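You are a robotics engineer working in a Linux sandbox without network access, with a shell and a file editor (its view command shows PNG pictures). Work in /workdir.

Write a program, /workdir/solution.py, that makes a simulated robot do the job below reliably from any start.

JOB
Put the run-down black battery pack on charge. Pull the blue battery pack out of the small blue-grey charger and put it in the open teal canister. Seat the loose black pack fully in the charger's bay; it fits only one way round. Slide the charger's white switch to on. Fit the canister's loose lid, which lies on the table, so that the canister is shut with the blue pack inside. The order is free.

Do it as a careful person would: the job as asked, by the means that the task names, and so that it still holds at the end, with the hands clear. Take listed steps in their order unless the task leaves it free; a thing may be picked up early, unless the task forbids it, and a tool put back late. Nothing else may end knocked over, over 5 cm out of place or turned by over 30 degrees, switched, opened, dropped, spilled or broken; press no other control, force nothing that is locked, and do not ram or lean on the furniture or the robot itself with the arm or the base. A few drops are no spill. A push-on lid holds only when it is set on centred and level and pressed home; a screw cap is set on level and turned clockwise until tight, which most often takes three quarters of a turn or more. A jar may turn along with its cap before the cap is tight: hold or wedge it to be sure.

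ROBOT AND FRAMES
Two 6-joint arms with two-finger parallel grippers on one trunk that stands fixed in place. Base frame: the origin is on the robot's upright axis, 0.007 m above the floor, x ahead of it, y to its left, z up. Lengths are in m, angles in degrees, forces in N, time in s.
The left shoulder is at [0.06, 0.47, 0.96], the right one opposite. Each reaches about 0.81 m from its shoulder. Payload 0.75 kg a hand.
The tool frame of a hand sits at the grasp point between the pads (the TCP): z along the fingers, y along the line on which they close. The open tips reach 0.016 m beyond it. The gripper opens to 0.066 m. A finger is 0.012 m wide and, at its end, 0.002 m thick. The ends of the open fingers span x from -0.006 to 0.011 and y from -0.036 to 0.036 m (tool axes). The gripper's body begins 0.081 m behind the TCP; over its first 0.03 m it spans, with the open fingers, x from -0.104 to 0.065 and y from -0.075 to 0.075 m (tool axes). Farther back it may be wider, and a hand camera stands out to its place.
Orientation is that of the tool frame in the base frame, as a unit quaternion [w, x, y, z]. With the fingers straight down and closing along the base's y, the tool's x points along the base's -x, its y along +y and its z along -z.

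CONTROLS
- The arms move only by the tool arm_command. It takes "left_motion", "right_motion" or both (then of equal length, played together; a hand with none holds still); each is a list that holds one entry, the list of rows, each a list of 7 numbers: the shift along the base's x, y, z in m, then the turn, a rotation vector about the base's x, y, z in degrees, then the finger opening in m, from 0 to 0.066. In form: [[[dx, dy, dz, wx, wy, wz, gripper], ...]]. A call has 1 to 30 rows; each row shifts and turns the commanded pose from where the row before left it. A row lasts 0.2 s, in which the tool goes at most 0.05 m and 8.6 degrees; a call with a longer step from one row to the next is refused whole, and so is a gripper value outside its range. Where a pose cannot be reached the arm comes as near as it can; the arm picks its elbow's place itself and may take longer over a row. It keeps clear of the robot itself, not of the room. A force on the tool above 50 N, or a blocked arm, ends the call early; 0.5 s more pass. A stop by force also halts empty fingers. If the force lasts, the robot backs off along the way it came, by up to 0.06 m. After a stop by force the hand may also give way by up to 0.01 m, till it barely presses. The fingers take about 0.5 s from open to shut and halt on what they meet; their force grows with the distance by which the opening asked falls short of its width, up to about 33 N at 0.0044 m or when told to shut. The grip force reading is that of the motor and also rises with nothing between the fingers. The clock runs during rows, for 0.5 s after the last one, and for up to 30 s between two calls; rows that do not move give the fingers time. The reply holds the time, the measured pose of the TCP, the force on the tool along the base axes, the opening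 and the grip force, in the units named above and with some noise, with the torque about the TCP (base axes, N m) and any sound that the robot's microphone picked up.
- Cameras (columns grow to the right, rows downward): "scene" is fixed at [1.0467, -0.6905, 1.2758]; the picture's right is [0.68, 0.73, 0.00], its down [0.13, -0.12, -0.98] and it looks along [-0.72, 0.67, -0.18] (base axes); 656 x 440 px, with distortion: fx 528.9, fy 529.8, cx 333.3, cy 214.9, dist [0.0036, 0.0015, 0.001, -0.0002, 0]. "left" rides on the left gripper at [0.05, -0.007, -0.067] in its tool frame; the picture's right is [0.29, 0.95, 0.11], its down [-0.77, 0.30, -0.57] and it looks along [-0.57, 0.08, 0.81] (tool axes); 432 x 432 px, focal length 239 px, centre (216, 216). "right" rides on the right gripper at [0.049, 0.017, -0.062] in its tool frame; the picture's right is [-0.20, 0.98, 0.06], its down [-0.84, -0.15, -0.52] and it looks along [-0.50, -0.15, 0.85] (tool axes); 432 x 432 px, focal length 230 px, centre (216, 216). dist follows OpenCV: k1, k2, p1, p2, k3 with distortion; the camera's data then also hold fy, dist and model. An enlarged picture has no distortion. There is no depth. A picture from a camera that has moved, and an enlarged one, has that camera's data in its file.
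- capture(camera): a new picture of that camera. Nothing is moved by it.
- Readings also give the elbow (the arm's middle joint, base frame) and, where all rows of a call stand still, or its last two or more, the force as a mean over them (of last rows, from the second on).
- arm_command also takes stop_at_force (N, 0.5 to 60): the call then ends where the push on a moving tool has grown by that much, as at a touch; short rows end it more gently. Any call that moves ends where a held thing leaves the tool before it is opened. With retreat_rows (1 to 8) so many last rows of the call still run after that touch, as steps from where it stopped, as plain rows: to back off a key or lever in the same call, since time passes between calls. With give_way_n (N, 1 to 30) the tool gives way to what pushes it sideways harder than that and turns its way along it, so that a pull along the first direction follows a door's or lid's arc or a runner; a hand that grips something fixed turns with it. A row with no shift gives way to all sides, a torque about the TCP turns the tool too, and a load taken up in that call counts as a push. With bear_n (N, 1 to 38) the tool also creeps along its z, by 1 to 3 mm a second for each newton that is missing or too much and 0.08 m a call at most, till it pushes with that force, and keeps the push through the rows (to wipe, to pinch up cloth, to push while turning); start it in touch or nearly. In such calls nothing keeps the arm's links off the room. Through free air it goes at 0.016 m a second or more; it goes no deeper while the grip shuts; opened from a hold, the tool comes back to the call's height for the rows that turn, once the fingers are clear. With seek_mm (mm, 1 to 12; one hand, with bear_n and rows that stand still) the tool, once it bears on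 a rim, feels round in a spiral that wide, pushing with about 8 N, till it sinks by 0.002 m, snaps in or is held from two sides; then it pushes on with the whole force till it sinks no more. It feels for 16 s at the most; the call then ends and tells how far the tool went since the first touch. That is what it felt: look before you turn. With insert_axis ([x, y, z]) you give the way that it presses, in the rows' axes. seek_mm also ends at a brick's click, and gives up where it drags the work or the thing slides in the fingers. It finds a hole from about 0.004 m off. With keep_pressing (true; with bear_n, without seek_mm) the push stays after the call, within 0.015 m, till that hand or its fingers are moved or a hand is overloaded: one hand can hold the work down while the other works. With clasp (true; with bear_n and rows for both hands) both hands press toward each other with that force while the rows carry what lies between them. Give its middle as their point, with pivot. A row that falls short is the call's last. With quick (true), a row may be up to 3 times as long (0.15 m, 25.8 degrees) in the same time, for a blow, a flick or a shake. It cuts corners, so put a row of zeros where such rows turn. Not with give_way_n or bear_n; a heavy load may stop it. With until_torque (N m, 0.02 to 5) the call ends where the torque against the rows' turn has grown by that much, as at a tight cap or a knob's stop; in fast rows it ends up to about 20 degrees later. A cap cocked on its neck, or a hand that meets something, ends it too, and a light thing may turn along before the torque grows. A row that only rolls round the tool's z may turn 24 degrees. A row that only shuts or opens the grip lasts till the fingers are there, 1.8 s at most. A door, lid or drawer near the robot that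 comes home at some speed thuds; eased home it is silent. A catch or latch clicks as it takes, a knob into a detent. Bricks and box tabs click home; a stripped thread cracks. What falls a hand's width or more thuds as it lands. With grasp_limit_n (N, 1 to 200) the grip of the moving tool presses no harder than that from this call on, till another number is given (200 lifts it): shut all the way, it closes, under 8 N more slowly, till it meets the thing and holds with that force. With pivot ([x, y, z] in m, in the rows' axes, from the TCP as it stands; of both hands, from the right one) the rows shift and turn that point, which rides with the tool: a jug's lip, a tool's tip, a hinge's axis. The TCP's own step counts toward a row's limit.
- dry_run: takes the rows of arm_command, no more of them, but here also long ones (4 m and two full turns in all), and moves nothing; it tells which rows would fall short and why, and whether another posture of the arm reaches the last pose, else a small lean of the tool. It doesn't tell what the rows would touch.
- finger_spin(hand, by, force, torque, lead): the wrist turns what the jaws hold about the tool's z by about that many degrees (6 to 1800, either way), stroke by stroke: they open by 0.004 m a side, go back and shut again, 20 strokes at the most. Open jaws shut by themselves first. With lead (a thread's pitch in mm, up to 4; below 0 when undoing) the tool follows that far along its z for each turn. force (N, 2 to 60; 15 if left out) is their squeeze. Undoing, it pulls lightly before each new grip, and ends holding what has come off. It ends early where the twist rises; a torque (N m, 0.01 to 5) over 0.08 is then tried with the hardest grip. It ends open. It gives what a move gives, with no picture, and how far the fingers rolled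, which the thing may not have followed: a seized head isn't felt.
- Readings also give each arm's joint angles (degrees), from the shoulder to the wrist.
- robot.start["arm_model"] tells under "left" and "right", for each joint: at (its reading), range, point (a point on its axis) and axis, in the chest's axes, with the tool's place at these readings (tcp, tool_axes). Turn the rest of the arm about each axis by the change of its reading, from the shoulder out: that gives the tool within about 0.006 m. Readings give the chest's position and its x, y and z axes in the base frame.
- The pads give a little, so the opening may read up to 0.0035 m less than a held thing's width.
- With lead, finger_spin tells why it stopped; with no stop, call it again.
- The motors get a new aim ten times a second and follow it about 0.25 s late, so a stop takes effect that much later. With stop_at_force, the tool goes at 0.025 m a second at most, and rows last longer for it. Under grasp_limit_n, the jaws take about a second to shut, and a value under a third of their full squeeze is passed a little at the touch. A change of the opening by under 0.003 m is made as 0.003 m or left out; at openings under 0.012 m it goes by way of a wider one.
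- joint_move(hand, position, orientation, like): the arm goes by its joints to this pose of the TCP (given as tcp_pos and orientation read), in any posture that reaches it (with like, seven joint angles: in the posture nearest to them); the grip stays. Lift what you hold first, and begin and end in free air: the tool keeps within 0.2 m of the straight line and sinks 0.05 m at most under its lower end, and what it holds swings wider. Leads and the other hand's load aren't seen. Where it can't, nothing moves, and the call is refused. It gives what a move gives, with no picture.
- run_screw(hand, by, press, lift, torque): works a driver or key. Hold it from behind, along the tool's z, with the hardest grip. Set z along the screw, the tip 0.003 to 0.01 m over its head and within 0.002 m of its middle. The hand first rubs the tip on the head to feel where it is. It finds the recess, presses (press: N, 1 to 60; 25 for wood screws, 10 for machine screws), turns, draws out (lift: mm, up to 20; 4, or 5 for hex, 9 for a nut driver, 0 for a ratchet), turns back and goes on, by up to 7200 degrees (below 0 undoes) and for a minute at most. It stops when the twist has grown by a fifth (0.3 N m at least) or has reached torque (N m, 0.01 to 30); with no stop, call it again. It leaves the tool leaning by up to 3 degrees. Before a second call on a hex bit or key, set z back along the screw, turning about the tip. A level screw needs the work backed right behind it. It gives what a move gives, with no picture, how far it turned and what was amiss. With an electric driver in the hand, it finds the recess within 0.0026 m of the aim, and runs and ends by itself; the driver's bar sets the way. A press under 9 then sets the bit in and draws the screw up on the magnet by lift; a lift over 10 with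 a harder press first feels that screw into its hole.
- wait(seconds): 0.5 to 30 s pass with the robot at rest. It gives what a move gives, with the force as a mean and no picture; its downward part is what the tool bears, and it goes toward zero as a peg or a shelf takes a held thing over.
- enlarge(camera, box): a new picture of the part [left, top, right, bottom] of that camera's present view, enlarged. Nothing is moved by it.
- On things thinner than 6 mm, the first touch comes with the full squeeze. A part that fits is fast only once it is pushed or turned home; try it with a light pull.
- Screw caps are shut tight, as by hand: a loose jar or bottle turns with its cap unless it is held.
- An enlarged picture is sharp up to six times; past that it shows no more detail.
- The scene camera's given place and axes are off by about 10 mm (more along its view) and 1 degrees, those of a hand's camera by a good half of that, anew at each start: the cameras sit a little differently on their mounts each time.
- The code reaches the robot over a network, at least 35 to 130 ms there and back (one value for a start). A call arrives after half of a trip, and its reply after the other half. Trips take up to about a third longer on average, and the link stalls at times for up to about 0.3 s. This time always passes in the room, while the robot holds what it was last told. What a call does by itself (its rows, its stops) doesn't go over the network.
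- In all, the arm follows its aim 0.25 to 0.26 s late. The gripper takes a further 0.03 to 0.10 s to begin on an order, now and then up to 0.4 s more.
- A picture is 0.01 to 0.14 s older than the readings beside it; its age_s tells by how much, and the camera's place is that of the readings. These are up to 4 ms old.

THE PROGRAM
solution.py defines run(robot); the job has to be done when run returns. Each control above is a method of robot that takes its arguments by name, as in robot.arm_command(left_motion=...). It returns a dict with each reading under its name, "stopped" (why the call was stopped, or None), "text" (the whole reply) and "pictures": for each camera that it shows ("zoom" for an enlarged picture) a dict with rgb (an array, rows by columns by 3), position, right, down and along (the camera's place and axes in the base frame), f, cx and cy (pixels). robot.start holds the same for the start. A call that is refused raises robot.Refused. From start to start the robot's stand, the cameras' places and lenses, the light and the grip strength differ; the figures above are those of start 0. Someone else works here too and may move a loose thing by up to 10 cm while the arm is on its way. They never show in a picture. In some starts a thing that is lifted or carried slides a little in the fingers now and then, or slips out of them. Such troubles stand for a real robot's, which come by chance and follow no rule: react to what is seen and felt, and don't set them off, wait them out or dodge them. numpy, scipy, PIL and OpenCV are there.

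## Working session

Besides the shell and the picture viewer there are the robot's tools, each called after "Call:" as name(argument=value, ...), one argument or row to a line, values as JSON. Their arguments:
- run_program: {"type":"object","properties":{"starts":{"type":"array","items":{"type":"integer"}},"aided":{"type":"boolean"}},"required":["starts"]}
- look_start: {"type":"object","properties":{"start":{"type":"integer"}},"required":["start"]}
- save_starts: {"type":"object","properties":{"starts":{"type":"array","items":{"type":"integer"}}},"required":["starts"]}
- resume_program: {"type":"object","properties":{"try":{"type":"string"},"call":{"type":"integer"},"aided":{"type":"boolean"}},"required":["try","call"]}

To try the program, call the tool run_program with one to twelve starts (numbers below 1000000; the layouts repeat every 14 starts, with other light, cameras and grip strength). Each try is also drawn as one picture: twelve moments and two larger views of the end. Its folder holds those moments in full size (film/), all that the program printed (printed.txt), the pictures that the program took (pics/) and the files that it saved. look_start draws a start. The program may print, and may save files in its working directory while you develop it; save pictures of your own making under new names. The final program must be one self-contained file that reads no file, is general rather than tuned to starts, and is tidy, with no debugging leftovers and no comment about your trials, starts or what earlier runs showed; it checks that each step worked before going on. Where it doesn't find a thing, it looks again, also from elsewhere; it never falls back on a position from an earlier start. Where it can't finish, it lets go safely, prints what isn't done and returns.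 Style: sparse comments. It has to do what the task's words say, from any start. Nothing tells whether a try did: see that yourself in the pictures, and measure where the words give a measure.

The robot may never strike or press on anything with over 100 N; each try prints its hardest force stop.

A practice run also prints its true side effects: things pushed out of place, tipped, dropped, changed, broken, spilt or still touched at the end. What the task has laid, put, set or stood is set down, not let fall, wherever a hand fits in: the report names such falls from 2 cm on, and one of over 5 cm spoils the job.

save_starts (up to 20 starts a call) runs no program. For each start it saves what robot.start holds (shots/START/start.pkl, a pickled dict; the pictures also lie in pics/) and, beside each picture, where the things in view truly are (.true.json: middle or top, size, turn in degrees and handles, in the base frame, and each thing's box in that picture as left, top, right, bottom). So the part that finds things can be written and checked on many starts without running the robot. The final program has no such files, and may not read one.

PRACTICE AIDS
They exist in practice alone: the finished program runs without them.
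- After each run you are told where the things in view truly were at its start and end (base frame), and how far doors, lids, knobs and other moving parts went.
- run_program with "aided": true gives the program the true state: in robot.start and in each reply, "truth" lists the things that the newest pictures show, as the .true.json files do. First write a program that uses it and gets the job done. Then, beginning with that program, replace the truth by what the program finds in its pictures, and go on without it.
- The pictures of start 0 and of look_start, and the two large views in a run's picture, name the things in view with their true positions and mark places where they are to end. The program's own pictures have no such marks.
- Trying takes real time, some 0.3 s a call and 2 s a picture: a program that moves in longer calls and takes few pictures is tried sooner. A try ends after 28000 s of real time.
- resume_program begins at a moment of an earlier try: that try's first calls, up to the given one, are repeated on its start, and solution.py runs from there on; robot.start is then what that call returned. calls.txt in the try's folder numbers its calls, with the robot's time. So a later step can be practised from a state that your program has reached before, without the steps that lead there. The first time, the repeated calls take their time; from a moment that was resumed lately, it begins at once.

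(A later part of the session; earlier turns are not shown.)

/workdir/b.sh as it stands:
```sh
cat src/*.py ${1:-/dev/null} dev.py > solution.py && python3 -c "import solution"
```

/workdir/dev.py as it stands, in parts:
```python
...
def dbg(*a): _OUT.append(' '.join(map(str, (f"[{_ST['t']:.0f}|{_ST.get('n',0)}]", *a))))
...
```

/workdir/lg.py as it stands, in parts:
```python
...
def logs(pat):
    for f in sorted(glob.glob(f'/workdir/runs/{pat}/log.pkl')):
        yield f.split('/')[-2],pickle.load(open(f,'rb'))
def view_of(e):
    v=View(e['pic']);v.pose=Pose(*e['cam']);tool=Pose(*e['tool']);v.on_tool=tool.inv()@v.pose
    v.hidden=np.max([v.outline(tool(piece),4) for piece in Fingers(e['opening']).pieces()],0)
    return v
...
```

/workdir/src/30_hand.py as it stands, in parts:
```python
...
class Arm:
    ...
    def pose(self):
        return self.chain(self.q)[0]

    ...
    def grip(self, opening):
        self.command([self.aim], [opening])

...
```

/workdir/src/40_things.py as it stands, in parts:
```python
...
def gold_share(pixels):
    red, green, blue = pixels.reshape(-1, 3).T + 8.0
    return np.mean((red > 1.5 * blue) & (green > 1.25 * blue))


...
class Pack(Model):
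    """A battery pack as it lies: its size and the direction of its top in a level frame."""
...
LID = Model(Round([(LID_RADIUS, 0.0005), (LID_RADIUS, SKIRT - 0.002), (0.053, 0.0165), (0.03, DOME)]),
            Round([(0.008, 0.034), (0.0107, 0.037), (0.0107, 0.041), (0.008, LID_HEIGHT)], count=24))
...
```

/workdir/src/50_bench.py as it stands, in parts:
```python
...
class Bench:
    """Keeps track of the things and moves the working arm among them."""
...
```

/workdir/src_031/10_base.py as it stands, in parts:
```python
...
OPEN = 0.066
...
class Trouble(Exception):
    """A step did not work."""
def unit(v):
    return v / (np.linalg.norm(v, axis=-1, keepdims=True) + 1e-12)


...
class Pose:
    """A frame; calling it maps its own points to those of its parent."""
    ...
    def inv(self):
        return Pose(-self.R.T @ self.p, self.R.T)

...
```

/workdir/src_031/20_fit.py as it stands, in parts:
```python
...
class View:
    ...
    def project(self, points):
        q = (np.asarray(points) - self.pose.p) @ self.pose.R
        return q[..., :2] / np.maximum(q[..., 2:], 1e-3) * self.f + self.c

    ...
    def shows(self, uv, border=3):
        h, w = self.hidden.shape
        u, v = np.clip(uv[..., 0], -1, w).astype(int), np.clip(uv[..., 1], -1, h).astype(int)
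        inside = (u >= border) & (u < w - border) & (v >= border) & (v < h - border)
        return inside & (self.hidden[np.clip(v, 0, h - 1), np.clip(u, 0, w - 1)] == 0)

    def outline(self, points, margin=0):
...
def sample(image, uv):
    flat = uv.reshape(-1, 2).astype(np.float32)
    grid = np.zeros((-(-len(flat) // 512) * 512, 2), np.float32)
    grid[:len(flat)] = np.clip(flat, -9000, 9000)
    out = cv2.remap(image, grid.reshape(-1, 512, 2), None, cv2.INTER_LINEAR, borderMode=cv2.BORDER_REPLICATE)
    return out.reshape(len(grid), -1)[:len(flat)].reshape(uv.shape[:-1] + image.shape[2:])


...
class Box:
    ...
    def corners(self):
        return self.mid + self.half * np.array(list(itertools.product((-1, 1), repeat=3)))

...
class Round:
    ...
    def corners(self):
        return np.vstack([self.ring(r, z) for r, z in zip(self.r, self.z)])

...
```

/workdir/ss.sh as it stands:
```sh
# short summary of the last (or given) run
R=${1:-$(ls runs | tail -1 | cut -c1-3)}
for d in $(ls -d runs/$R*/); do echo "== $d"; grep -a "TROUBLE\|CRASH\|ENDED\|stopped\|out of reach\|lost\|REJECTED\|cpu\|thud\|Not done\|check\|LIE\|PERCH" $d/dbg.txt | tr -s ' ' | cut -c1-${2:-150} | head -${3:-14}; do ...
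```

```bash
cd /workdir; for d in runs/0{25,26,27,28,29,30,31,32,33,34,35}_*; do f=$d/dbg.txt; [ -f $f ] || f=$d/printed.txt; grep -a -H -B3 -A1 "left the\|slip\|leaves" $f | tr -s ' ' | cut -c6-210; done | head -70
```

```text
025_start5/dbg.txt-[37|17] lift 0.03 o42.2 z965.8 L39 F-6 [20 1 57] yaw 0 tilt 3/0 @[603 123 916]
025_start5/dbg.txt-[37|18] look#3 : HELD 0.93 d[ 0.3 0. -0.5] r[-0.6 3.6 0.3] tilt 3/3
025_start5/dbg.txt-[37|18] STEP stow_blue
025_start5/dbg.txt:[40|19] !! stopped in row 10 (left hand): the held thing left the tool; the commanded pose is now the measured one
025_start5/dbg.txt-[40|19] TROUBLE the arm was stopped
026_start15/dbg.txt-[163|90] STEP switch_on
026_start15/dbg.txt-[168|92] look#18 charger : charg 0.89/1[1 1 1] lid 0.85/2[-1 0 1]
026_start15/dbg.txt-[171|94] settle [1 0 1] o58.0 z935.5 L36 F7 [-28 -12 18] now 0.0 tilt None/0 @[ 573 -224 911]
026_start15/dbg.txt:[173|95] !! heard: click | stopped in row 5 (right hand): the held thing left the tool; the commanded pose is now the measured one
026_start15/dbg.txt-[174|96] grip 0.045 o45.4 z938.4 L36 F-2 [-28 -27 18] now 0.014 tilt None/0 @[ 572 -222 911]
026_start7/dbg.txt-[191|105] grip 0 o20.2 z967.5 L30 F-11 [175 48 -33] yaw -30 tilt 0/0 @[427 341 974]
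026_start7/dbg.txt-[194|106] lift 0.03 o20.2 z997.4 L30 F-10 [175 47 -3] yaw -30 tilt 0/0 @[427 341 974]
026_start7/dbg.txt-[194|106] STEP shut_canister
026_start7/dbg.txt:[196|107] !! stopped in row 5 (left hand): the held thing left the tool; the commanded pose is now the measured one
026_start7/dbg.txt-[196|107] TROUBLE the arm was stopped
029_start4/dbg.txt-[152|77] STEP switch_on
029_start4/dbg.txt-[155|79] look#15 charg : charg 0.88/1[ 6 -4 -3] lid 0.84/1[ 9 -4 -3]
029_start4/dbg.txt-[158|81] settle [0 0 0] o58.0 z938.3 L35 F7 [-29 -12 18] now 0.0 tilt None/0 @[ 599 -275 918]
029_start4/dbg.txt:[160|82] !! heard: click | stopped in row 5 (right hand): the held thing left the tool; the commanded pose is now the measured one
029_start4/dbg.txt-[162|83] grip 0.045 o45.2 z940.6 L36 F3 [-29 -26 18] now 0.014 tilt None/0 @[ 600 -274 918]
030_start4/dbg.txt-[144|74] STEP switch_on
030_start4/dbg.txt-[148|76] look#15 charg : charg 0.85/1[10 -3 1] lid 0.85/9[ 9 -5 0]
030_start4/dbg.txt-[152|78] settle [0 0 0] o58.0 z940.8 L36 F5 [-28 -12 18] now 0.0 tilt None/0 @[ 601 -273 918]
030_start4/dbg.txt:[154|79] !! heard: click | stopped in row 5 (right hand): the held thing left the tool; the commanded pose is now the measured one
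030_start4/dbg.txt-[156|80] grip 0.045 o45.2 z950.2 L37 F3 [-28 -26 18] now 0.014 tilt None/0 @[ 601 -271 918]
031_start23/dbg.txt-[76|37] grip 0 o23.2 z940.0 L8 F8 [ 30 -179 -52] yaw 13 tilt 0/0 @[459 -43 973]
031_start23/dbg.txt-[77|38] lift 0.015 o23.2 z953.4 L8 F-9 [ 31 -179 -38] yaw 13 tilt 0/0 @[459 -43 973]
031_start23/dbg.txt-[77|39] look#7 : HELD 0.83 d[ 0.7 0.1 -1.3] r[ 0.2 -1.1 -0.5] tilt 1/0
031_start23/dbg.txt:[82|40] !! stopped in row 10 (right hand): the held thing left the tool; the commanded pose is now the measured one
031_start23/dbg.txt-[82|40] TROUBLE the arm was stopped
031_start26/dbg.txt-[127|57] grip 0 o45.0 z933.3 L30 F2 [-166 -91 -4] yaw 4 tilt 0/0 @[ 554 -185 929]
031_start26/dbg.txt-[129|58] lift 0.015 o45.0 z956.7 L31 F-10 [-166 -92 3] yaw 4 tilt 5/0 @[ 554 -185 929]
031_start26/dbg.txt-[129|59] look#13 : HELD lost
031_start26/dbg.txt:[133|60] !! stopped in row 9 (right hand): the held thing left the tool; the commanded pose is now the measured one
031_start26/dbg.txt-[133|60] TROUBLE the arm was stopped
035_start15/dbg.txt-[158|90] STEP switch_on
035_start15/dbg.txt-[162|92] look#20 charg : charg 0.89/1[0 1 1] lid 0.83/1[-1 1 1]
035_start15/dbg.txt-[166|94] settle [0 1 1] o57.8 z935.5 L36 F7 [-28 -12 18] now 0.0 tilt None/0 @[ 586 -222 911]
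035_start15/dbg.txt:[167|95] !! heard: click | stopped in row 5 (right hand): the held thing left the tool; the commanded pose is now the measured one
035_start15/dbg.txt-[169|96] grip 0.0492 o49.1 z938.8 L36 F-2 [-28 -26 18] now 0.014 tilt None/0 @[ 586 -220 911]
035_start20/dbg.txt-[205|108] look#24 lid : lid 0.94/3[ 1 -7 -2]
035_start20/dbg.txt-[209|111] settle [ 0 0 -3][ 0 -1 1] o42.0 z938.8 L45 F-9 [205 30 -45] yaw 47 tilt 0/0 @[456 -94 964]
035_start20/dbg.txt-[210|112] grip 0 o19.9 z939.7 L45 F-1 [205 31 -44] yaw 47 tilt 0/0 @[456 -94 964]
035_start20/dbg.txt:[213|113] !! stopped in row 5 (right hand): the held thing left the tool; the commanded pose is now the measured one
035_start20/dbg.txt-[213|113] lift 0.015 o0.0 z954.9 L46 F4 [204 29 -45] yaw 46 tilt 0/0 @[456 -94 964]

035_start20/dbg.txt-[224|123] grip 0 o19.9 z939.0 L45 F5 [204 28 -45] yaw 46 tilt 0/0 @[456 -94 964]
035_start20/dbg.txt-[226|124] lift 0.015 o19.9 z948.1 L45 F-10 [203 28 -36] yaw 46 tilt 0/0 @[456 -94 964]
035_start20/dbg.txt-[226|125] look#27 : HELD 0.90 d[ 1. -0.3 -1.4] r[0.3 0.8 0.3] tilt 1/0
035_start20/dbg.txt:[229|126] !! stopped in row 5 (right hand): the held thing left the tool; the commanded pose is now the measured one
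035_start20/dbg.txt-[229|126] TROUBLE the arm was stopped
```

```bash
cd /workdir && cat > x_drop.py <<'EOF'


_travel0 = Bench.travel
_DROP = {}
def _travel1(s, target):
    arm = s.arm
    if 'rng' not in _DROP:
        rng = _DROP['rng'] = np.random.default_rng(int(arm.robot.start['pictures']['scene']['rgb'].sum()) % 100000)
        _DROP.update({'blue pack': rng.integers(0, 2), 'black pack': 0, 'lid': 0})
    if s.held and np.linalg.norm(target.p - arm.pose.p) > 0.05:
        _DROP[s.held] -= 1
        if _DROP[s.held] == -1:
            fo = arm.follow
            def cut(path, **k):
                n = int(_DROP['rng'].integers(3, len(path) + 1))
                fo(path[:n]); z = (arm.pose @ s.grasp).p[2] - s.table.height
                arm.grip(min(arm.opening + 0.008, OPEN)); arm.grip(0)
                dbg('TROUBLE forced drop', s.held, f'{n}/{len(path)} from {z * 1e3:.0f}mm')
                raise Trouble('forced')
            arm.follow = cut
            try: return _travel0(s, target)
            finally: del arm.follow
    return _travel0(s, target)
Bench.travel = _travel1
EOF
./b.sh x_drop.py && echo ok
```

```text
ok
```

Call:
run_program(
  starts=[30,31,32,33,34,35],
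  aided=true,
)

```text
start 30: the program ran to its end; ended at 214 s after 109 calls; force stops 0; side effects: none; picture: runs/036_start30/film.png
truly, at the start (base frame, m): battery charger middle [0.574, -0.164, 0.916], turned -90.0 degrees; blue battery pack middle [0.594, -0.164, 0.945], turned -90.0 degrees; canister middle [0.433, -0.004, 0.964], turned -90.0 degrees; black battery pack middle [0.38, -0.26, 0.912], turned -107.0 degrees; charger bay top [0.594, -0.164, 0.931], turned -90.0 degrees; charger switch middle [0.546, -0.176, 0.934], slid to 0.0 (shut 0.0, open 0.014); wooden word sign middle [0.642, 0.596, 0.943], turned -68.0 degrees; battery charger cord middle [0.561, -0.378, 0.909]
truly, at the end (base frame, m): battery charger middle [0.574, -0.164, 0.916], turned -90.0 degrees; canister middle [0.433, -0.004, 0.964], turned -90.0 degrees; black battery pack middle [0.548, -0.264, 0.912], turned 91.0 degrees; charger bay top [0.594, -0.164, 0.931], turned -90.0 degrees; charger switch middle [0.546, -0.176, 0.934], slid to 0.0 (shut 0.0, open 0.014); wooden word sign middle [0.642, 0.596, 0.943], turned -68.0 degrees; battery charger cord middle [0.561, -0.379, 0.909]; battery charger plug middle [0.625, -0.484, 0.937], turned -90.0 degrees
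truly, parts that move: charger switch slides from 0 (shut) to 14 (open) mm: 0 at the start, 0 to 0 on the way, 0 at the end
Stopped: there is no room for the hand. Not done: seat the black pack, put the charger back, switch it on, shut the canister.

start 31: the program ran to its end; ended at 198 s after 97 calls; force stops 0; side effects: none; picture: runs/036_start31/film.png
truly, at the start (base frame, m): battery charger middle [0.594, -0.115, 0.922], turned -86.0 degrees; blue battery pack middle [0.614, -0.114, 0.952], turned -86.0 degrees; canister middle [0.443, 0.035, 0.971], turned -86.0 degrees; black battery pack middle [0.414, -0.192, 0.918], turned -80.0 degrees; charger bay top [0.614, -0.114, 0.937], turned -86.0 degrees; charger switch middle [0.567, -0.129, 0.94], slid to 0.0 (shut 0.0, open 0.014); wooden word sign middle [0.485, 0.64, 0.947], turned -64.0 degrees; battery charger cord middle [0.596, -0.329, 0.915]; battery charger plug middle [0.667, -0.431, 0.943], turned -86.0 degrees
truly, at the end (base frame, m): battery charger middle [0.591, -0.117, 0.922], turned -86.0 degrees; canister middle [0.441, 0.033, 0.971], turned -86.0 degrees; black battery pack middle [0.601, -0.119, 0.956], turned -88.0 degrees; charger bay top [0.611, -0.116, 0.937], turned -86.0 degrees; charger switch middle [0.564, -0.131, 0.94], slid to 0.0 (shut 0.0, open 0.014); wooden word sign middle [0.485, 0.64, 0.947], turned -64.0 degrees; battery charger cord middle [0.594, -0.331, 0.915]
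truly, parts that move: charger switch slides from 0 (shut) to 14 (open) mm: 0 at the start, 0 to 0 on the way, 0 at the end; yellow pig body turns from -22 (shut) to 22 (open) degrees: 0 at the start, 0 to 0 on the way, 0 at the end
Stopped: there is no room for the hand. Not done: seat the black pack, put the charger back, switch it on, shut the canister.

start 32: the program ran to its end; ended at 249 s after 117 calls; force stops 0; side effects: spare battery was dropped, not set down; picture: runs/036_start32/film.png
truly, at the start (base frame, m): battery charger middle [0.611, -0.273, 0.918], turned -95.0 degrees; blue battery pack middle [0.631, -0.274, 0.947], turned -95.0 degrees; canister middle [0.485, -0.101, 0.966], turned -95.0 degrees; black battery pack middle [0.44, -0.34, 0.914], turned -110.0 degrees; charger bay top [0.631, -0.274, 0.933], turned -95.0 degrees; charger switch middle [0.582, -0.282, 0.936], slid to 0.0 (shut 0.0, open 0.014)
truly, at the end (base frame, m): battery charger middle [0.61, -0.273, 0.918], turned -95.0 degrees; canister middle [0.485, -0.101, 0.966], turned -95.0 degrees; black battery pack middle [0.695, -0.284, 0.911], turned -106.0 degrees; charger bay top [0.63, -0.275, 0.933], turned -95.0 degrees; charger switch middle [0.581, -0.283, 0.936], slid to 0.0 (shut 0.0, open 0.014); battery charger cord middle [0.579, -0.485, 0.911]
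truly, parts that move: charger switch slides from 0 (shut) to 14 (open) mm: 0 at the start, 0 to 0 on the way, 0 at the end
Stopped: there is no room for the hand. Not done: seat the black pack, put the charger back, switch it on, shut the canister.

start 33: the program ran to its end; ended at 443 s after 243 calls; force stops 0; side effects: spare battery was dropped, not set down; picture: runs/036_start33/film.png
truly, at the start (base frame, m): battery charger middle [0.611, 0.121, 0.916], turned -84.0 degrees; blue battery pack middle [0.631, 0.124, 0.945], turned -84.0 degrees; canister middle [0.454, 0.265, 0.964], turned -84.0 degrees; black battery pack middle [0.438, 0.0, 0.912], turned -71.0 degrees; charger bay top [0.631, 0.124, 0.931], turned -84.0 degrees; charger switch middle [0.584, 0.106, 0.934], slid to 0.0 (shut 0.0, open 0.014)
truly, at the end (base frame, m): battery charger middle [0.604, 0.126, 0.916], turned -83.0 degrees; blue battery pack middle [0.469, 0.243, 0.924], turned -48.0 degrees; canister middle [0.455, 0.265, 0.964], turned -84.0 degrees; black battery pack middle [0.623, 0.128, 0.946], turned -83.0 degrees; charger bay top [0.623, 0.128, 0.931], turned -83.0 degrees; charger switch middle [0.579, 0.097, 0.934], slid to 0.014 (shut 0.0, open 0.014); lid middle [0.284, 0.353, 0.919], turned 134.0 degrees
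truly, parts that move: charger switch slides from 0 (shut) to 14 (open) mm: 0 at the start, 0 to 14 on the way, 14 at the end; yellow pig body turns from -22 (shut) to 22 (open) degrees: 0 at the start, 0 to 0 on the way, 0 at the end
Stopped: the fingers missed the lid. Not done: shut the canister.

start 34: the program ran to its end; ended at 517 s after 280 calls; force stops 0; side effects: spare battery was dropped, not set down; picture: runs/036_start34/film.png
truly, at the start (base frame, m): battery charger middle [0.591, -0.26, 0.916], turned -92.0 degrees; blue battery pack middle [0.611, -0.261, 0.946], turned -92.0 degrees; canister middle [0.458, -0.094, 0.964], turned -92.0 degrees; black battery pack middle [0.39, -0.337, 0.912], turned -87.0 degrees; charger bay top [0.611, -0.261, 0.931], turned -92.0 degrees; charger switch middle [0.562, -0.271, 0.934], slid to 0.0 (shut 0.0, open 0.014); wooden word sign middle [0.641, 0.545, 0.945], turned -54.0 degrees
truly, at the end (base frame, m): battery charger middle [0.568, -0.272, 0.916], turned -95.0 degrees; canister middle [0.459, -0.094, 0.964], turned -93.0 degrees; black battery pack middle [0.589, -0.274, 0.945], turned -95.0 degrees; charger bay top [0.588, -0.273, 0.931], turned -95.0 degrees; charger switch middle [0.539, -0.281, 0.934], slid to 0.0 (shut 0.0, open 0.014); wooden word sign middle [0.641, 0.545, 0.945], turned -54.0 degrees; battery charger cord middle [0.553, -0.482, 0.909]
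truly, parts that move: charger switch slides from 0 (shut) to 14 (open) mm: 0 at the start, 0 to 0.1 on the way, 0 at the end
Stopped: there is no room for the hand. Not done: seat the black pack, put the charger back, switch it on, shut the canister.

start 35: the program ran to its end; ended at 406 s after 240 calls; force stops 0; side effects: spare battery was dropped, not set down; picture: runs/036_start35/film.png
truly, at the start (base frame, m): battery charger middle [0.563, 0.176, 0.925], turned -92.0 degrees; blue battery pack middle [0.583, 0.175, 0.955], turned -92.0 degrees; canister middle [0.428, 0.341, 0.974], turned -92.0 degrees; black battery pack middle [0.365, 0.126, 0.921], turned -84.0 degrees; charger bay top [0.583, 0.175, 0.94], turned -92.0 degrees; charger switch middle [0.534, 0.165, 0.943], slid to 0.0 (shut 0.0, open 0.014)
truly, at the end (base frame, m): battery charger middle [0.567, 0.179, 0.925], turned -93.0 degrees; canister middle [0.428, 0.34, 0.974], turned -92.0 degrees; black battery pack middle [0.587, 0.178, 0.955], turned -93.0 degrees; charger bay top [0.587, 0.178, 0.94], turned -93.0 degrees; charger switch middle [0.538, 0.155, 0.943], slid to 0.014 (shut 0.0, open 0.014); lid middle [0.402, 0.523, 0.929], turned 130.0 degrees
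truly, parts that move: charger switch slides from 0 (shut) to 14 (open) mm: 0 at the start, 0 to 14 on the way, 14 at the end; pig spring turns from -25 (shut) to 25 (open) degrees: -0 at the start, -0 to -0 on the way, -0 at the end; yellow pig body turns from -22 (shut) to 22 (open) degrees: 0 at the start, 0 to 0 on the way, 0 at the end
Stopped: the fingers missed the lid. Not done: shut the canister.
```

```bash
cd /workdir; ./ss.sh 036 170 22
```

```text
== runs/036_start30/
[84|43] !! heard: thud
[85|44] TROUBLE forced drop blue pack 9/21 from 157mm
[85|44] TROUBLE forced
[131|69] check blue_is_inside True
[159|81] TROUBLE forced drop black pack 13/23 from 88mm
[159|81] TROUBLE forced
[164|85] look#16 black : charg 0.91/3[-13 7 -6] black 0.96/51 REJECTED
[170|87] look#17 black : canis 0.93/4[-14 5 -5] charg 0.81/1[-14 7 -6] lid 0.96/2[-14 7 -6] black 0.89/-1[ 35 106 8] PERCH t10
[170|87] TROUBLE there is no room for the hand
[177|90] TROUBLE there is no room for the hand
[182|93] TROUBLE there is no room for the hand
[186|96] TROUBLE there is no room for the hand
[191|99] TROUBLE there is no room for the hand
[196|102] TROUBLE there is no room for the hand
[203|105] TROUBLE there is no room for the hand
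[214|109] cpu 20.7 pics 18
== runs/036_start31/
[62|32] !! heard: thud
[63|33] TROUBLE forced drop blue pack 14/21 from 130mm
[63|33] TROUBLE forced
[114|57] check blue_is_inside True
[146|69] TROUBLE forced drop black pack 25/27 from 93mm
[146|69] TROUBLE forced
[153|74] look#17 black : black 0.97/-1[ 10 2 -18] PERCH t2
[153|74] TROUBLE there is no room for the hand
[162|78] TROUBLE there is no room for the hand
[167|81] TROUBLE there is no room for the hand
[172|84] TROUBLE there is no room for the hand
[177|87] TROUBLE there is no room for the hand
[182|90] TROUBLE there is no room for the hand
[187|93] TROUBLE there is no room for the hand
[198|97] cpu 17.1 pics 18
== runs/036_start32/
[88|44] !! heard: thud, thud
[89|45] TROUBLE forced drop blue pack 15/23 from 257mm
[89|45] TROUBLE forced
[98|50] check blue_is_inside False
[174|79] check blue_is_inside True
[202|91] TROUBLE forced drop black pack 14/20 from 100mm
[202|91] TROUBLE forced
[208|95] look#20 black : charg 0.94/7[10 -3 -3] black 0.94/2[ 9 -4 -3] LIE h24 top[-1 0 0] truetilt 90
[208|95] TROUBLE there is no room for the hand
[215|98] TROUBLE there is no room for the hand
[219|101] TROUBLE there is no room for the hand
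[224|104] TROUBLE there is no room for the hand
[229|107] TROUBLE there is no room for the hand
[233|110] TROUBLE there is no room for the hand
[238|113] TROUBLE there is no room for the hand
[248|117] cpu 21.1 pics 21
== runs/036_start33/
[87|42] !! heard: thud
[88|43] TROUBLE forced drop blue pack 28/32 from 220mm
[88|43] TROUBLE forced
[96|48] check blue_is_inside True
[124|61] TROUBLE forced drop black pack 4/21 from 50mm
[124|61] TROUBLE forced
[194|113] check switch_slid 0.014
[227|124] !! heard: thud
[228|125] TROUBLE forced drop lid 22/25 from 189mm
[228|125] TROUBLE forced
[233|129] look#26 lid : canis 0.99/1[-11 -4 -4] charg 0.85/4[-11 -4 -4] lid 0.88/-1[162 -93 153] PERCH t1
[254|135] look#28 lid : canis 0.98/0[-12 -3 -4] lid 0.71/-1[165 -94 151] PERCH t4
[261|139] TROUBLE the fingers missed the lid
[271|146] look#30 lid : canis 0.97/0[-11 -3 -4] lid 0.71/-1[165 -93 154] PERCH t4
[279|151] TROUBLE the fingers missed the lid
[289|158] look#32 lid : canis 0.98/0[-11 -3 -4] lid 0.71/-1[165 -93 154] PERCH t4
[296|162] TROUBLE the fingers missed the lid
[317|176] look#38 lid : canis 0.90/5[-12 -2 -4] lid 0.91/-1[171 -91 154] PERCH t6
[324|180] look#40 lid : canis 0.97/2[-11 -2 -4] charg 0.88/1[-12 -4 -4] lid 0.71/-1[164 -92 154] PERCH t3
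[330|184] look#42 lid : canis 0.96/0[-11 -2 -4] lid 0.71/-1[165 -92 153] PERCH t4
[337|188] TROUBLE the fingers missed the lid
[347|195] look#44 lid : canis 0.97/0[-11 -2 -4] lid 0.70/-1[165 -92 153] PERCH t4
== runs/036_start34/
[90|47] !! heard: thud
[91|48] TROUBLE forced drop blue pack 13/24 from 217mm
[91|48] TROUBLE forced
[99|53] check blue_is_inside False
[187|93] check blue_is_inside True
[206|103] TROUBLE forced drop black pack 14/22 from 99mm
[206|103] TROUBLE forced
[211|107] look#22 black : charg 0.79/17[ 0 -4 -9] lid 0.96/2[ 1 -6 -9] black 0.89/-1[ 1 -2 -24] PERCH t5 LIE h24 top[-1 0 0] truetilt 90
[229|111] look#23 black : charg 0.87/8[ 1 -5 -8] black 0.81/9[-16 -17 -45] LIE h24 top[-1 0 0] truetilt 90
[248|115] look#24 black : charg 0.77/3[ 0 -5 -8] lid 0.97/2[ 1 -7 -8] black 0.89/-1[ 1 -5 -16] PERCH t3 LIE h24 top[-1 0 0] truetilt 90
[260|118] look#25 black : black 0.83/-1[ 0 -5 -15] PERCH t3
[271|121] look#26 black : charg 0.85/3[ 0 -5 -7] black 0.93/-1[ 1 -4 -22] PERCH t2
[328|163] TROUBLE the black pack does not snap in
[335|168] look#32 black : charg 0.92/2[ 0 -5 -7] black 0.92/-1[ 3 -5 -15] PERCH t1
[390|206] TROUBLE the black pack does not snap in
[396|211] look#38 black : charg 0.86/19[-1 -4 -6] black 0.87/-1[ 6 -6 -6] PERCH t3
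[462|257] TROUBLE the black pack does not snap in
[468|262] look#46 black : charg 0.86/17[ 1 -3 -7] black 0.88/-1[ 1 -8 -8] PERCH t5
[483|266] TROUBLE there is no room for the hand
[492|269] TROUBLE there is no room for the hand
[497|272] TROUBLE there is no room for the hand
[501|275] TROUBLE there is no room for the hand
== runs/036_start35/
[86|48] !! heard: thud
[88|49] TROUBLE forced drop blue pack 22/27 from 241mm
[88|49] TROUBLE forced
[96|54] check blue_is_inside True
[115|64] TROUBLE forced drop black pack 9/21 from 71mm
[115|64] TROUBLE forced
[171|105] !! heard: click | stopped in row 5 (left hand): the held thing left the tool; the commanded pose is now the measured one
[177|109] check switch_slid 0.014
[210|122] TROUBLE forced drop lid 20/23 from 231mm
[210|122] TROUBLE forced
[240|134] look#31 lid : lid 0.81/-1[-4 4 63] PERCH t31
[242|136] look#32 lid : canis 0.93/0[-5 2 -2] lid 0.82/-1[-4 4 64] PERCH t31
[260|140] look#33 lid : lid 0.75/-1[-5 3 63] PERCH t22
[262|142] look#34 lid : lid 0.72/-1[-4 4 62] PERCH t31
[265|144] look#35 lid : lid 0.75/-1[-5 3 63] PERCH t24
[268|146] look#36 lid : lid 0.72/-1[-4 4 62] PERCH t31
[270|148] look#37 lid : lid 0.75/-1[-5 3 63] PERCH t28
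[274|151] TROUBLE the fingers missed the lid
[281|156] look#38 lid : lid 0.72/-1[-4 4 63] PERCH t31
[287|160] TROUBLE the fingers missed the lid
[294|165] look#39 lid : lid 0.75/-1[-5 3 63] PERCH t23
[296|167] look#40 lid : lid 0.72/-1[-4 4 62] PERCH t31
```

```bash
cd /workdir && cat sh.py lg.py off.py | head -90; python3 sh.py 1 3 runs/036_start30:16,17 runs/036_start31:17 runs/036_start32:20 runs/036_start33:26 runs/036_start35:31
```

```text
# sh.py run idx,idx.. [k] [ncols] : pictures with the fits drawn
from lg import *
MOD={'charger':charger_model(switch_box()),'canister':CANISTER,'lid':LID}
ims=[];k=float(sys.argv[1]);nc=int(sys.argv[2])
for arg in sys.argv[3:]:
    pat,idx=arg.split(':')
    for n,L in logs(pat):
        for i in (range(len(L)) if idx=='' else map(int,idx.split(','))):
            e=L[i];v=view_of(e)
            ims.append(draw(v,[(MOD.get(f[0]) or Pack(*f[4:]),v.pose@Pose(f[1],f[2])) for f in e['fits']],2,text=f"{n} #{i} t{e['t']:.0f}"))
mont(ims,'pics/a.png',nc,k/2)
from tools import *
def logs(pat):
    for f in sorted(glob.glob(f'/workdir/runs/{pat}/log.pkl')):
        yield f.split('/')[-2],pickle.load(open(f,'rb'))
def view_of(e):
    v=View(e['pic']);v.pose=Pose(*e['cam']);tool=Pose(*e['tool']);v.on_tool=tool.inv()@v.pose
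    v.hidden=np.max([v.outline(tool(piece),4) for piece in Fingers(e['opening']).pieces()],0)
    return v
if __name__=='__main__':
    ims=[]
    for pat in sys.argv[4:]:
      for n,L in logs(pat):
        ims+=[draw(View(e['pic']),[],1,text=f"{n[4:]} #{i} c{e['n']}") for i,e in enumerate(L)]
    mont(ims,sys.argv[1],int(sys.argv[2]),float(sys.argv[3]))
from tools import *
import time
NM = {'charger': 'battery charger', 'canister': 'canister', 'lid': 'lid', 'black pack': 'black battery pack'}
class Fake:
    class Refused(Exception): pass
    def __init__(s,n): s.start=pickle.load(open(f'/workdir/shots/{n}/start.pkl','rb'))
def layout(n):
    T={}
    for f in glob.glob(f'/workdir/runs/01[01]_start*/log.pkl'):
        if int(f.split('start')[1].split('/')[0])%14==n%14:
            for e in pickle.load(open(f,'rb'))[::-1]:
                for t in e['truth']:
                    if 'centre' in t: T[t['name']]=t
    for f in glob.glob(f'/workdir/shots/{n}/pics/*.true.json'):
        d=json.load(open(f))
        for t in (d if isinstance(d,list) else d.get('things',d.get('truth'))):
            if 'centre' in t: T[t['name']]=t
    return list(T.values())
def job(n):
    j=Job(Fake(n));T=layout(n)
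    for k,v in NM.items():
        p=tpose(T,v)
        if p is None: print('missing',n,k);continue
        if k in('charger','black pack'): p=Pose(p.p,about(Z,wrap(p.yaw,180)))
        j.table.state[0]=p.p[2];j.table.put(k,p)
    j.arm=j.nearest_arm('charger')
    return j
if __name__=='__main__':
    for n in range(14):
        j=job(n);print(n,j.arm.side[0],'z%.3f'%j.table.height,' '.join(f"{k[:3]}({j.table[k].p[0]:.2f},{j.table[k].p[1]:.2f},{j.table[k].yaw:.0f})" for k in NM))Traceback (most recent call last):
  File "/workdir/sh.py", line 11, in <module>
    mont(ims,'pics/a.png',nc,k/2)
    ~~~~^^^^^^^^^^^^^^^^^^^^^^^^^
  File "/workdir/mont.py", line 6, in mont
    w=max(i.width for i in ims);h=max(i.height for i in ims)
ValueError: max() iterable argument is empty
```

View /workdir/pics/a.png

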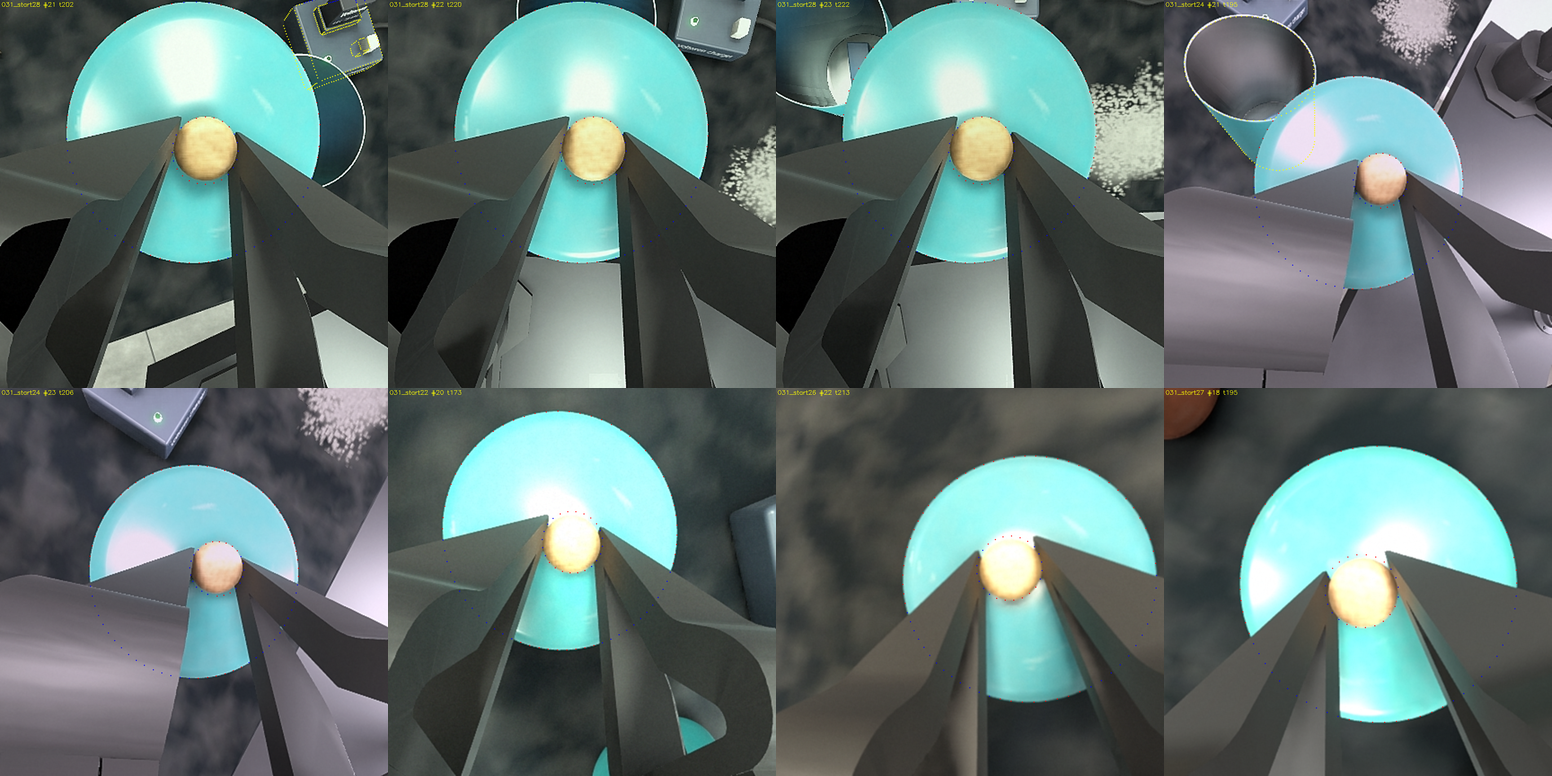

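```bash
cd /workdir && python3 sh.py 1 3 036_start30:16,17 036_start31:17 036_start32:20 036_start33:26 036_start35:31
```

```text
(no output)
```

View /workdir/pics/a.png

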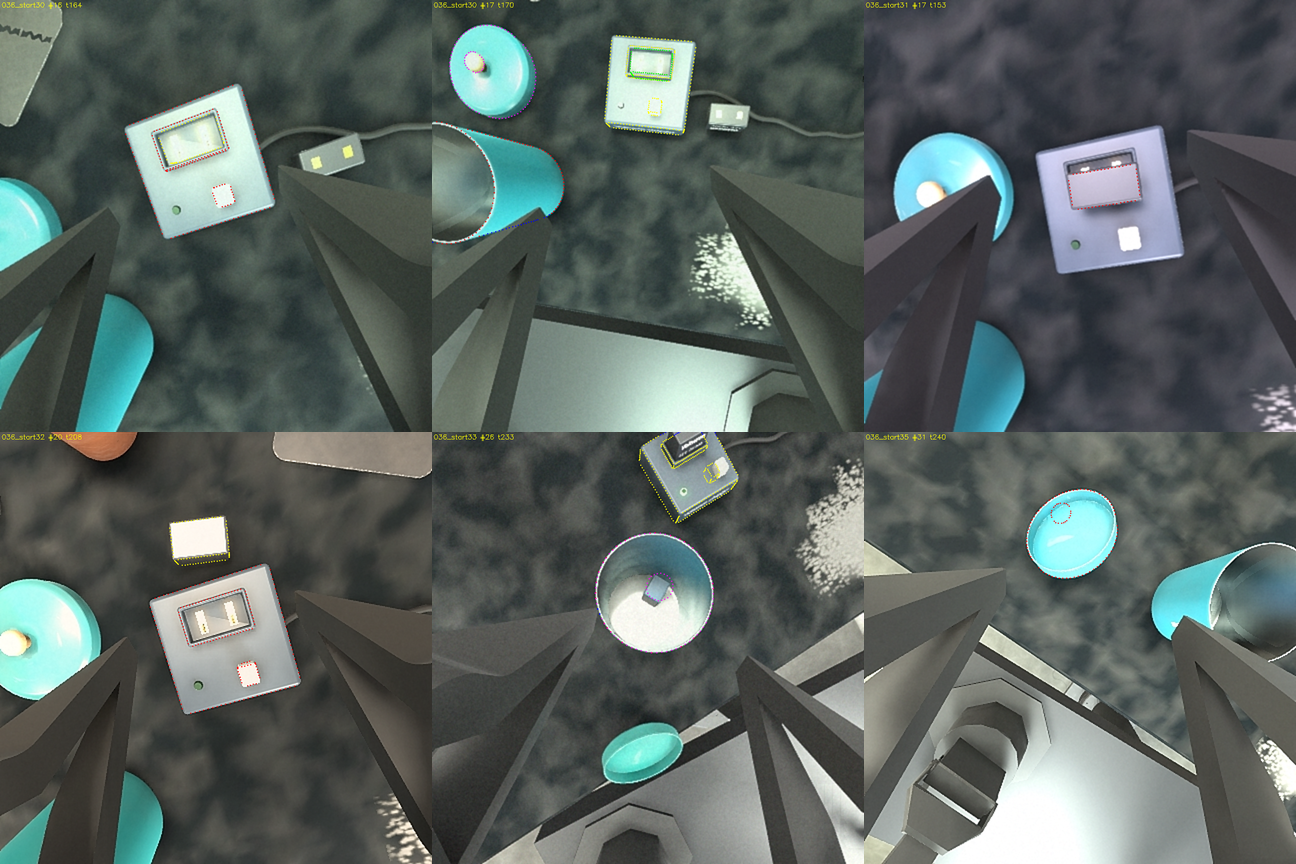

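```bash
cd /workdir && python3 sh.py 1 3 036_start34:22,23,24,25,26,27; awk '/forced drop black/{f=1} f' runs/036_start34/dbg.txt | tr -s ' ' | cut -c1-170 | head -24
```

```text
[206|103] TROUBLE forced drop black pack 14/22 from 99mm
[206|103] TROUBLE forced
[208|104] grip 0 o0.0 z1014.5 L30 F-6 [ 30 -14 31] yaw -15 tilt 90/0 @[ 582 -264 916]
[210|105] lift 0.03 o0.0 z1039.8 L29 F-10 [ 30 -14 31] yaw -15 tilt 90/0 @[ 582 -264 916]
[211|106] grip 0.066 o66.0 z1042.8 L29 F-10 [ 30 -14 31] yaw -15 tilt 90/0 @[ 582 -264 916]
[211|106] STEP seat_black
[211|107] look#22 black : charg 0.79/17[ 0 -4 -9] lid 0.96/2[ 1 -6 -9] black 0.89/-1[ 1 -2 -24] PERCH t5 LIE h24 top[-1 0 0] truetilt 90
[229|111] look#23 black : charg 0.87/8[ 1 -5 -8] black 0.81/9[-16 -17 -45] LIE h24 top[-1 0 0] truetilt 90
[248|115] look#24 black : charg 0.77/3[ 0 -5 -8] lid 0.97/2[ 1 -7 -8] black 0.89/-1[ 1 -5 -16] PERCH t3 LIE h24 top[-1 0 0] truetilt 90
[260|118] look#25 black : black 0.83/-1[ 0 -5 -15] PERCH t3
[271|121] look#26 black : charg 0.85/3[ 0 -5 -7] black 0.93/-1[ 1 -4 -22] PERCH t2
[275|123] settle [1 0 2] o66.0 z942.5 L24 F6 [ 30 -14 31] yaw -15 tilt 90/0 @[ 582 -264 916]
[276|124] grip 0 o45.0 z942.0 L24 F7 [ 30 -12 31] yaw -14 tilt 90/0 @[ 582 -264 916]
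[279|126] lift 0.015 o45.0 z953.9 L24 F-9 [ 30 -12 43] yaw -14 tilt 89/0 @[ 582 -264 916]
[279|127] look#27 : HELD 0.83 d[ 1.3 -0.3 -3.8] r[ 0.3 1.6 -0.2] tilt 1/89
[282|129] look#28 charg : HELD 0.80 d[-0.5 -0.2 0.2] r[0.1 0.2 0.5] tilt 0/90 charg 0.91/1[ 0 -5 -7]
[284|131] look#29 charg : HELD 0.85 d[ 0.6 -0.1 -0. ] r[0.3 0.4 0.1] tilt 0/90 charg 0.98/0[ 0 -5 -7]
[287|133] settle [ 1 1 -2][ 0 0 -1] o45.0 z958.8 L31 F-0 [18 1 47] yaw 1 tilt 97/0 @[ 582 -264 916]
[291|137] touch_down -8.0 o45.0 z945.9 L32 F13 [19 1 34] yaw 1 tilt 97/0 @[ 582 -264 916]
[292|138] bear 6 o45.0 z946.0 L32 F5 [19 1 34] yaw 1 tilt 97/0 @[ 582 -264 916]
[293|139] pressmove 5 [-0.9 -0.8 -0.1] o45.0 L31.0 F[20. 9. 4.] [15 -2 34] yaw 1 tilt 96/0 @[ 582 -264 916]
[293|140] look#30 charg : HELD 0.86 d[-0.3 0.1 -0.1] r[ 0.5 -0.5 0.1] tilt 8/96 charg 0.93/0[-1 -5 -7]
[293|140] in_bay centre [18.2 -2.1 26.9] tilt 8 yaw 0.2 [15 -2 34] yaw 1 tilt 96/0 @[ 582 -264 916]
[296|141] pressmove 6 [-0.3 -1.2 0.1] o45.0 L24.6 F[-18. -10. 4.] [17 -1 31] yaw 0 tilt 90/0 @[ 582 -264 916]
```

View /workdir/pics/a.png

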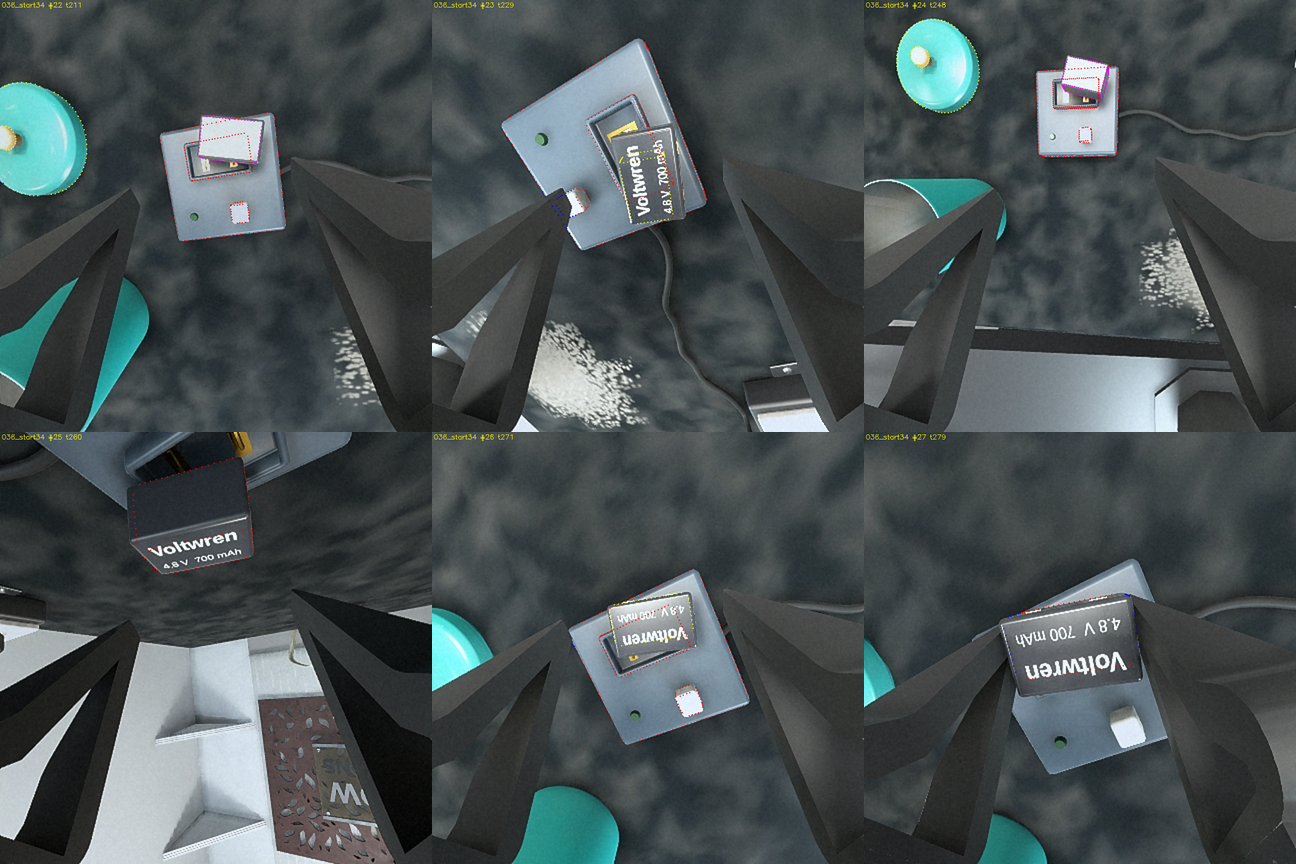

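```bash
cd /workdir && cat > t19.py <<'EOF'
from lg import *
import collections
def ink(view,pose,pack,normal):
    a,b=np.eye(3)[np.abs(normal)<0.5]
    u,v=np.meshgrid(*[np.linspace(-0.7,0.7,25)]*2)
    P=pack.middle+(normal+u[...,None]*a+v[...,None]*b)*pack.size/2
    uv=view.project(pose(P))
    if not view.shows(uv).all() or unit(pose.inv()(view.pose.p)-pack.middle)@normal<0.4: return None
    t=sample(view.tone,uv).mean(2)
    d=t-cv2.GaussianBlur(t,(0,0),3)
    w=np.maximum(t-cv2.erode(t,np.ones((9,9)))-6,0)
    c=((P-pack.middle)*w[...,None]).sum((0,1))/(w.sum()+1)
    return np.abs(d).mean(),np.median(t),c,gold_share(sample(view.rgb,uv))
R=collections.defaultdict(list)
for n,L in logs('03[156]_*'):
    for i,e in enumerate(L):
        for f in e['fits']:
            if 'pack' in f[0] and f[3]>0.8 and e['opening']>0.06:
                t=[t for t in e['truth'] if t['name']==f[0].replace(' ',' battery ')]
                if not t: continue
                v=view_of(e);pose=v.pose@Pose(f[1],f[2]);pk=Pack(f[4]);tilt=t[0].get('tilt')
                if tilt<10 and f[4][2]==0.03:
                    for k,nn in (('top',Z),('side',X),('side',-X),('end',Y),('end',-Y)):
                        r=ink(v,pose,pk,nn)
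                        if r: R[f[0],k].append((r[0],r[1],r[2][2]*1e3,r[3]))
                else:
                    r=ink(v,pose,pk,Z)
                    if r: print(n,i,f[0],tilt,f[4][2],round(r[0],1),round(r[1]),(r[2]*1e3).round(1),round(r[3],2))
np.set_printoptions(precision=1,suppress=True,linewidth=150)
for k,v in R.items():
    v=np.array(v);print(k,len(v),'ink',np.percentile(v[:,0],[0,10,50,90,100]),'tone',np.percentile(v[:,1],[0,50,100]),'cz',np.percentile(v[:,2],[0,10,50,90]),'gold max',v[:,3].max())
EOF
python3 t19.py
```

```text
031_start23 8 blue pack 90 0.024 4.6 299 [ 1.9 -1.6 12. ] 0.0
031_start23 9 blue pack 90 0.024 14.1 263 [ 1.5 -0.3 12. ] 0.0
036_start30 16 black pack 180 0.03 3.1 320 [ 2.4  0.4 15. ] 0.0
036_start30 17 black pack 180 0.03 3.5 319 [ 4.4 -1.8 15. ] 0.0
036_start32 20 black pack 90 0.024 0.2 327 [0. 0. 0.] 0.0
036_start34 22 black pack 90 0.024 0.5 312 [0. 0. 0.] 0.0
036_start34 23 black pack 90 0.024 21.6 224 [-2.7  0.1 12. ] 0.0
036_start34 24 black pack 90 0.024 0.5 324 [0. 0. 0.] 0.0
036_start34 25 black pack 90 0.03 17.6 205 [-1.3  0.1 15. ] 0.0
036_start34 26 black pack 90 0.03 8.1 288 [-0.8 -0.1 15. ] 0.0
036_start34 32 black pack 90 0.03 8.8 278 [-0.6  0.1 15. ] 0.0
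036_start34 38 black pack 113 0.03 14.0 223 [-0.5 -0.5 15. ] 0.03
036_start34 46 black pack 99 0.03 19.0 221 [ 0.2  0.3 15. ] 0.0
036_start34 47 black pack 99 0.03 18.9 195 [-2.6 -0.3 15. ] 0.0
('black pack', 'top') 63 ink [0.3 0.4 0.5 0.8 1.4] tone [218.5 265.1 313.4] cz [ 0.   0.   0.  14.7] gold max 0.0
('blue pack', 'top') 27 ink [0.1 0.4 0.8 1.1 1.5] tone [265.9 287.7 331.5] cz [ 0.   0.  14.4 15. ] gold max 0.0
('black pack', 'end') 17 ink [0.5 0.7 0.8 1.1 1.2] tone [145.  158.4 172.4] cz [-5.4 -4.5  0.9  7.9] gold max 0.0
('blue pack', 'end') 1 ink [1.1 1.1 1.1 1.1 1.1] tone [221.9 221.9 221.9] cz [-6.4 -6.4 -6.4 -6.4] gold max 0.0
```

```bash
cd /workdir && cat > t20.py <<'EOF'
from lg import *
R=[]
for n,L in logs('03[1256]_*'):
    for i,e in enumerate(L):
        for f in e['fits']:
            if f[0]=='lid' and e['opening']>0.06:
                t=[t for t in e['truth'] if t['name']=='lid']
                v=view_of(e);pose=v.pose@Pose(f[1],f[2])
                ok=np.linalg.norm(pose.p+0.022*Z-t[0]['centre'])<0.035
                m=v.outline(pose(LID.parts[1].corners()))>v.hidden
                r,g,b=v.rgb[m].T+8.
                m=v.outline(pose(LID.corners()))>v.hidden
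                R_,G,B=v.rgb[m].T+8.
                tinted=(G>1.2*R_)&(B>1.15*R_)
                x=(len(r),np.mean(r>1.1*b) if len(r) else np.nan,(tinted.sum()+3)/((tinted|(B<258)).sum()+10))
                if ok: R.append(x)
                elif i<33: print(n,i,np.round(x,2))
R=np.array(R);print(len(R));print(np.nanpercentile(R[R[:,0]>40],[0,1,5,50],axis=0).round(2))
for n,L in logs('036_start30'):
    for i in (16,17):
        v=view_of(L[i]);box={16:(305,140,360,170),17:(280,106,315,122)}[i]
        r,g,b=v.rgb[box[1]:box[3],box[0]:box[2]].reshape(-1,3).T+8.;print(np.percentile(r/b,[10,50,90,95,98]).round(2))
EOF
python3 t20.py
```

```text
036_start33 26 [596.    0.    0.3]
036_start33 28 [773.     0.     0.48]
036_start33 30 [833.     0.     0.45]
036_start33 32 [829.     0.     0.47]
131
[[ 76.     0.     0.66]
 [134.     0.     0.67]
 [179.     0.     0.73]
 [514.     0.18   0.93]]
[0.94 0.97 1.3  1.42 1.72]
[0.99 1.01 1.03 1.04 1.05]
```

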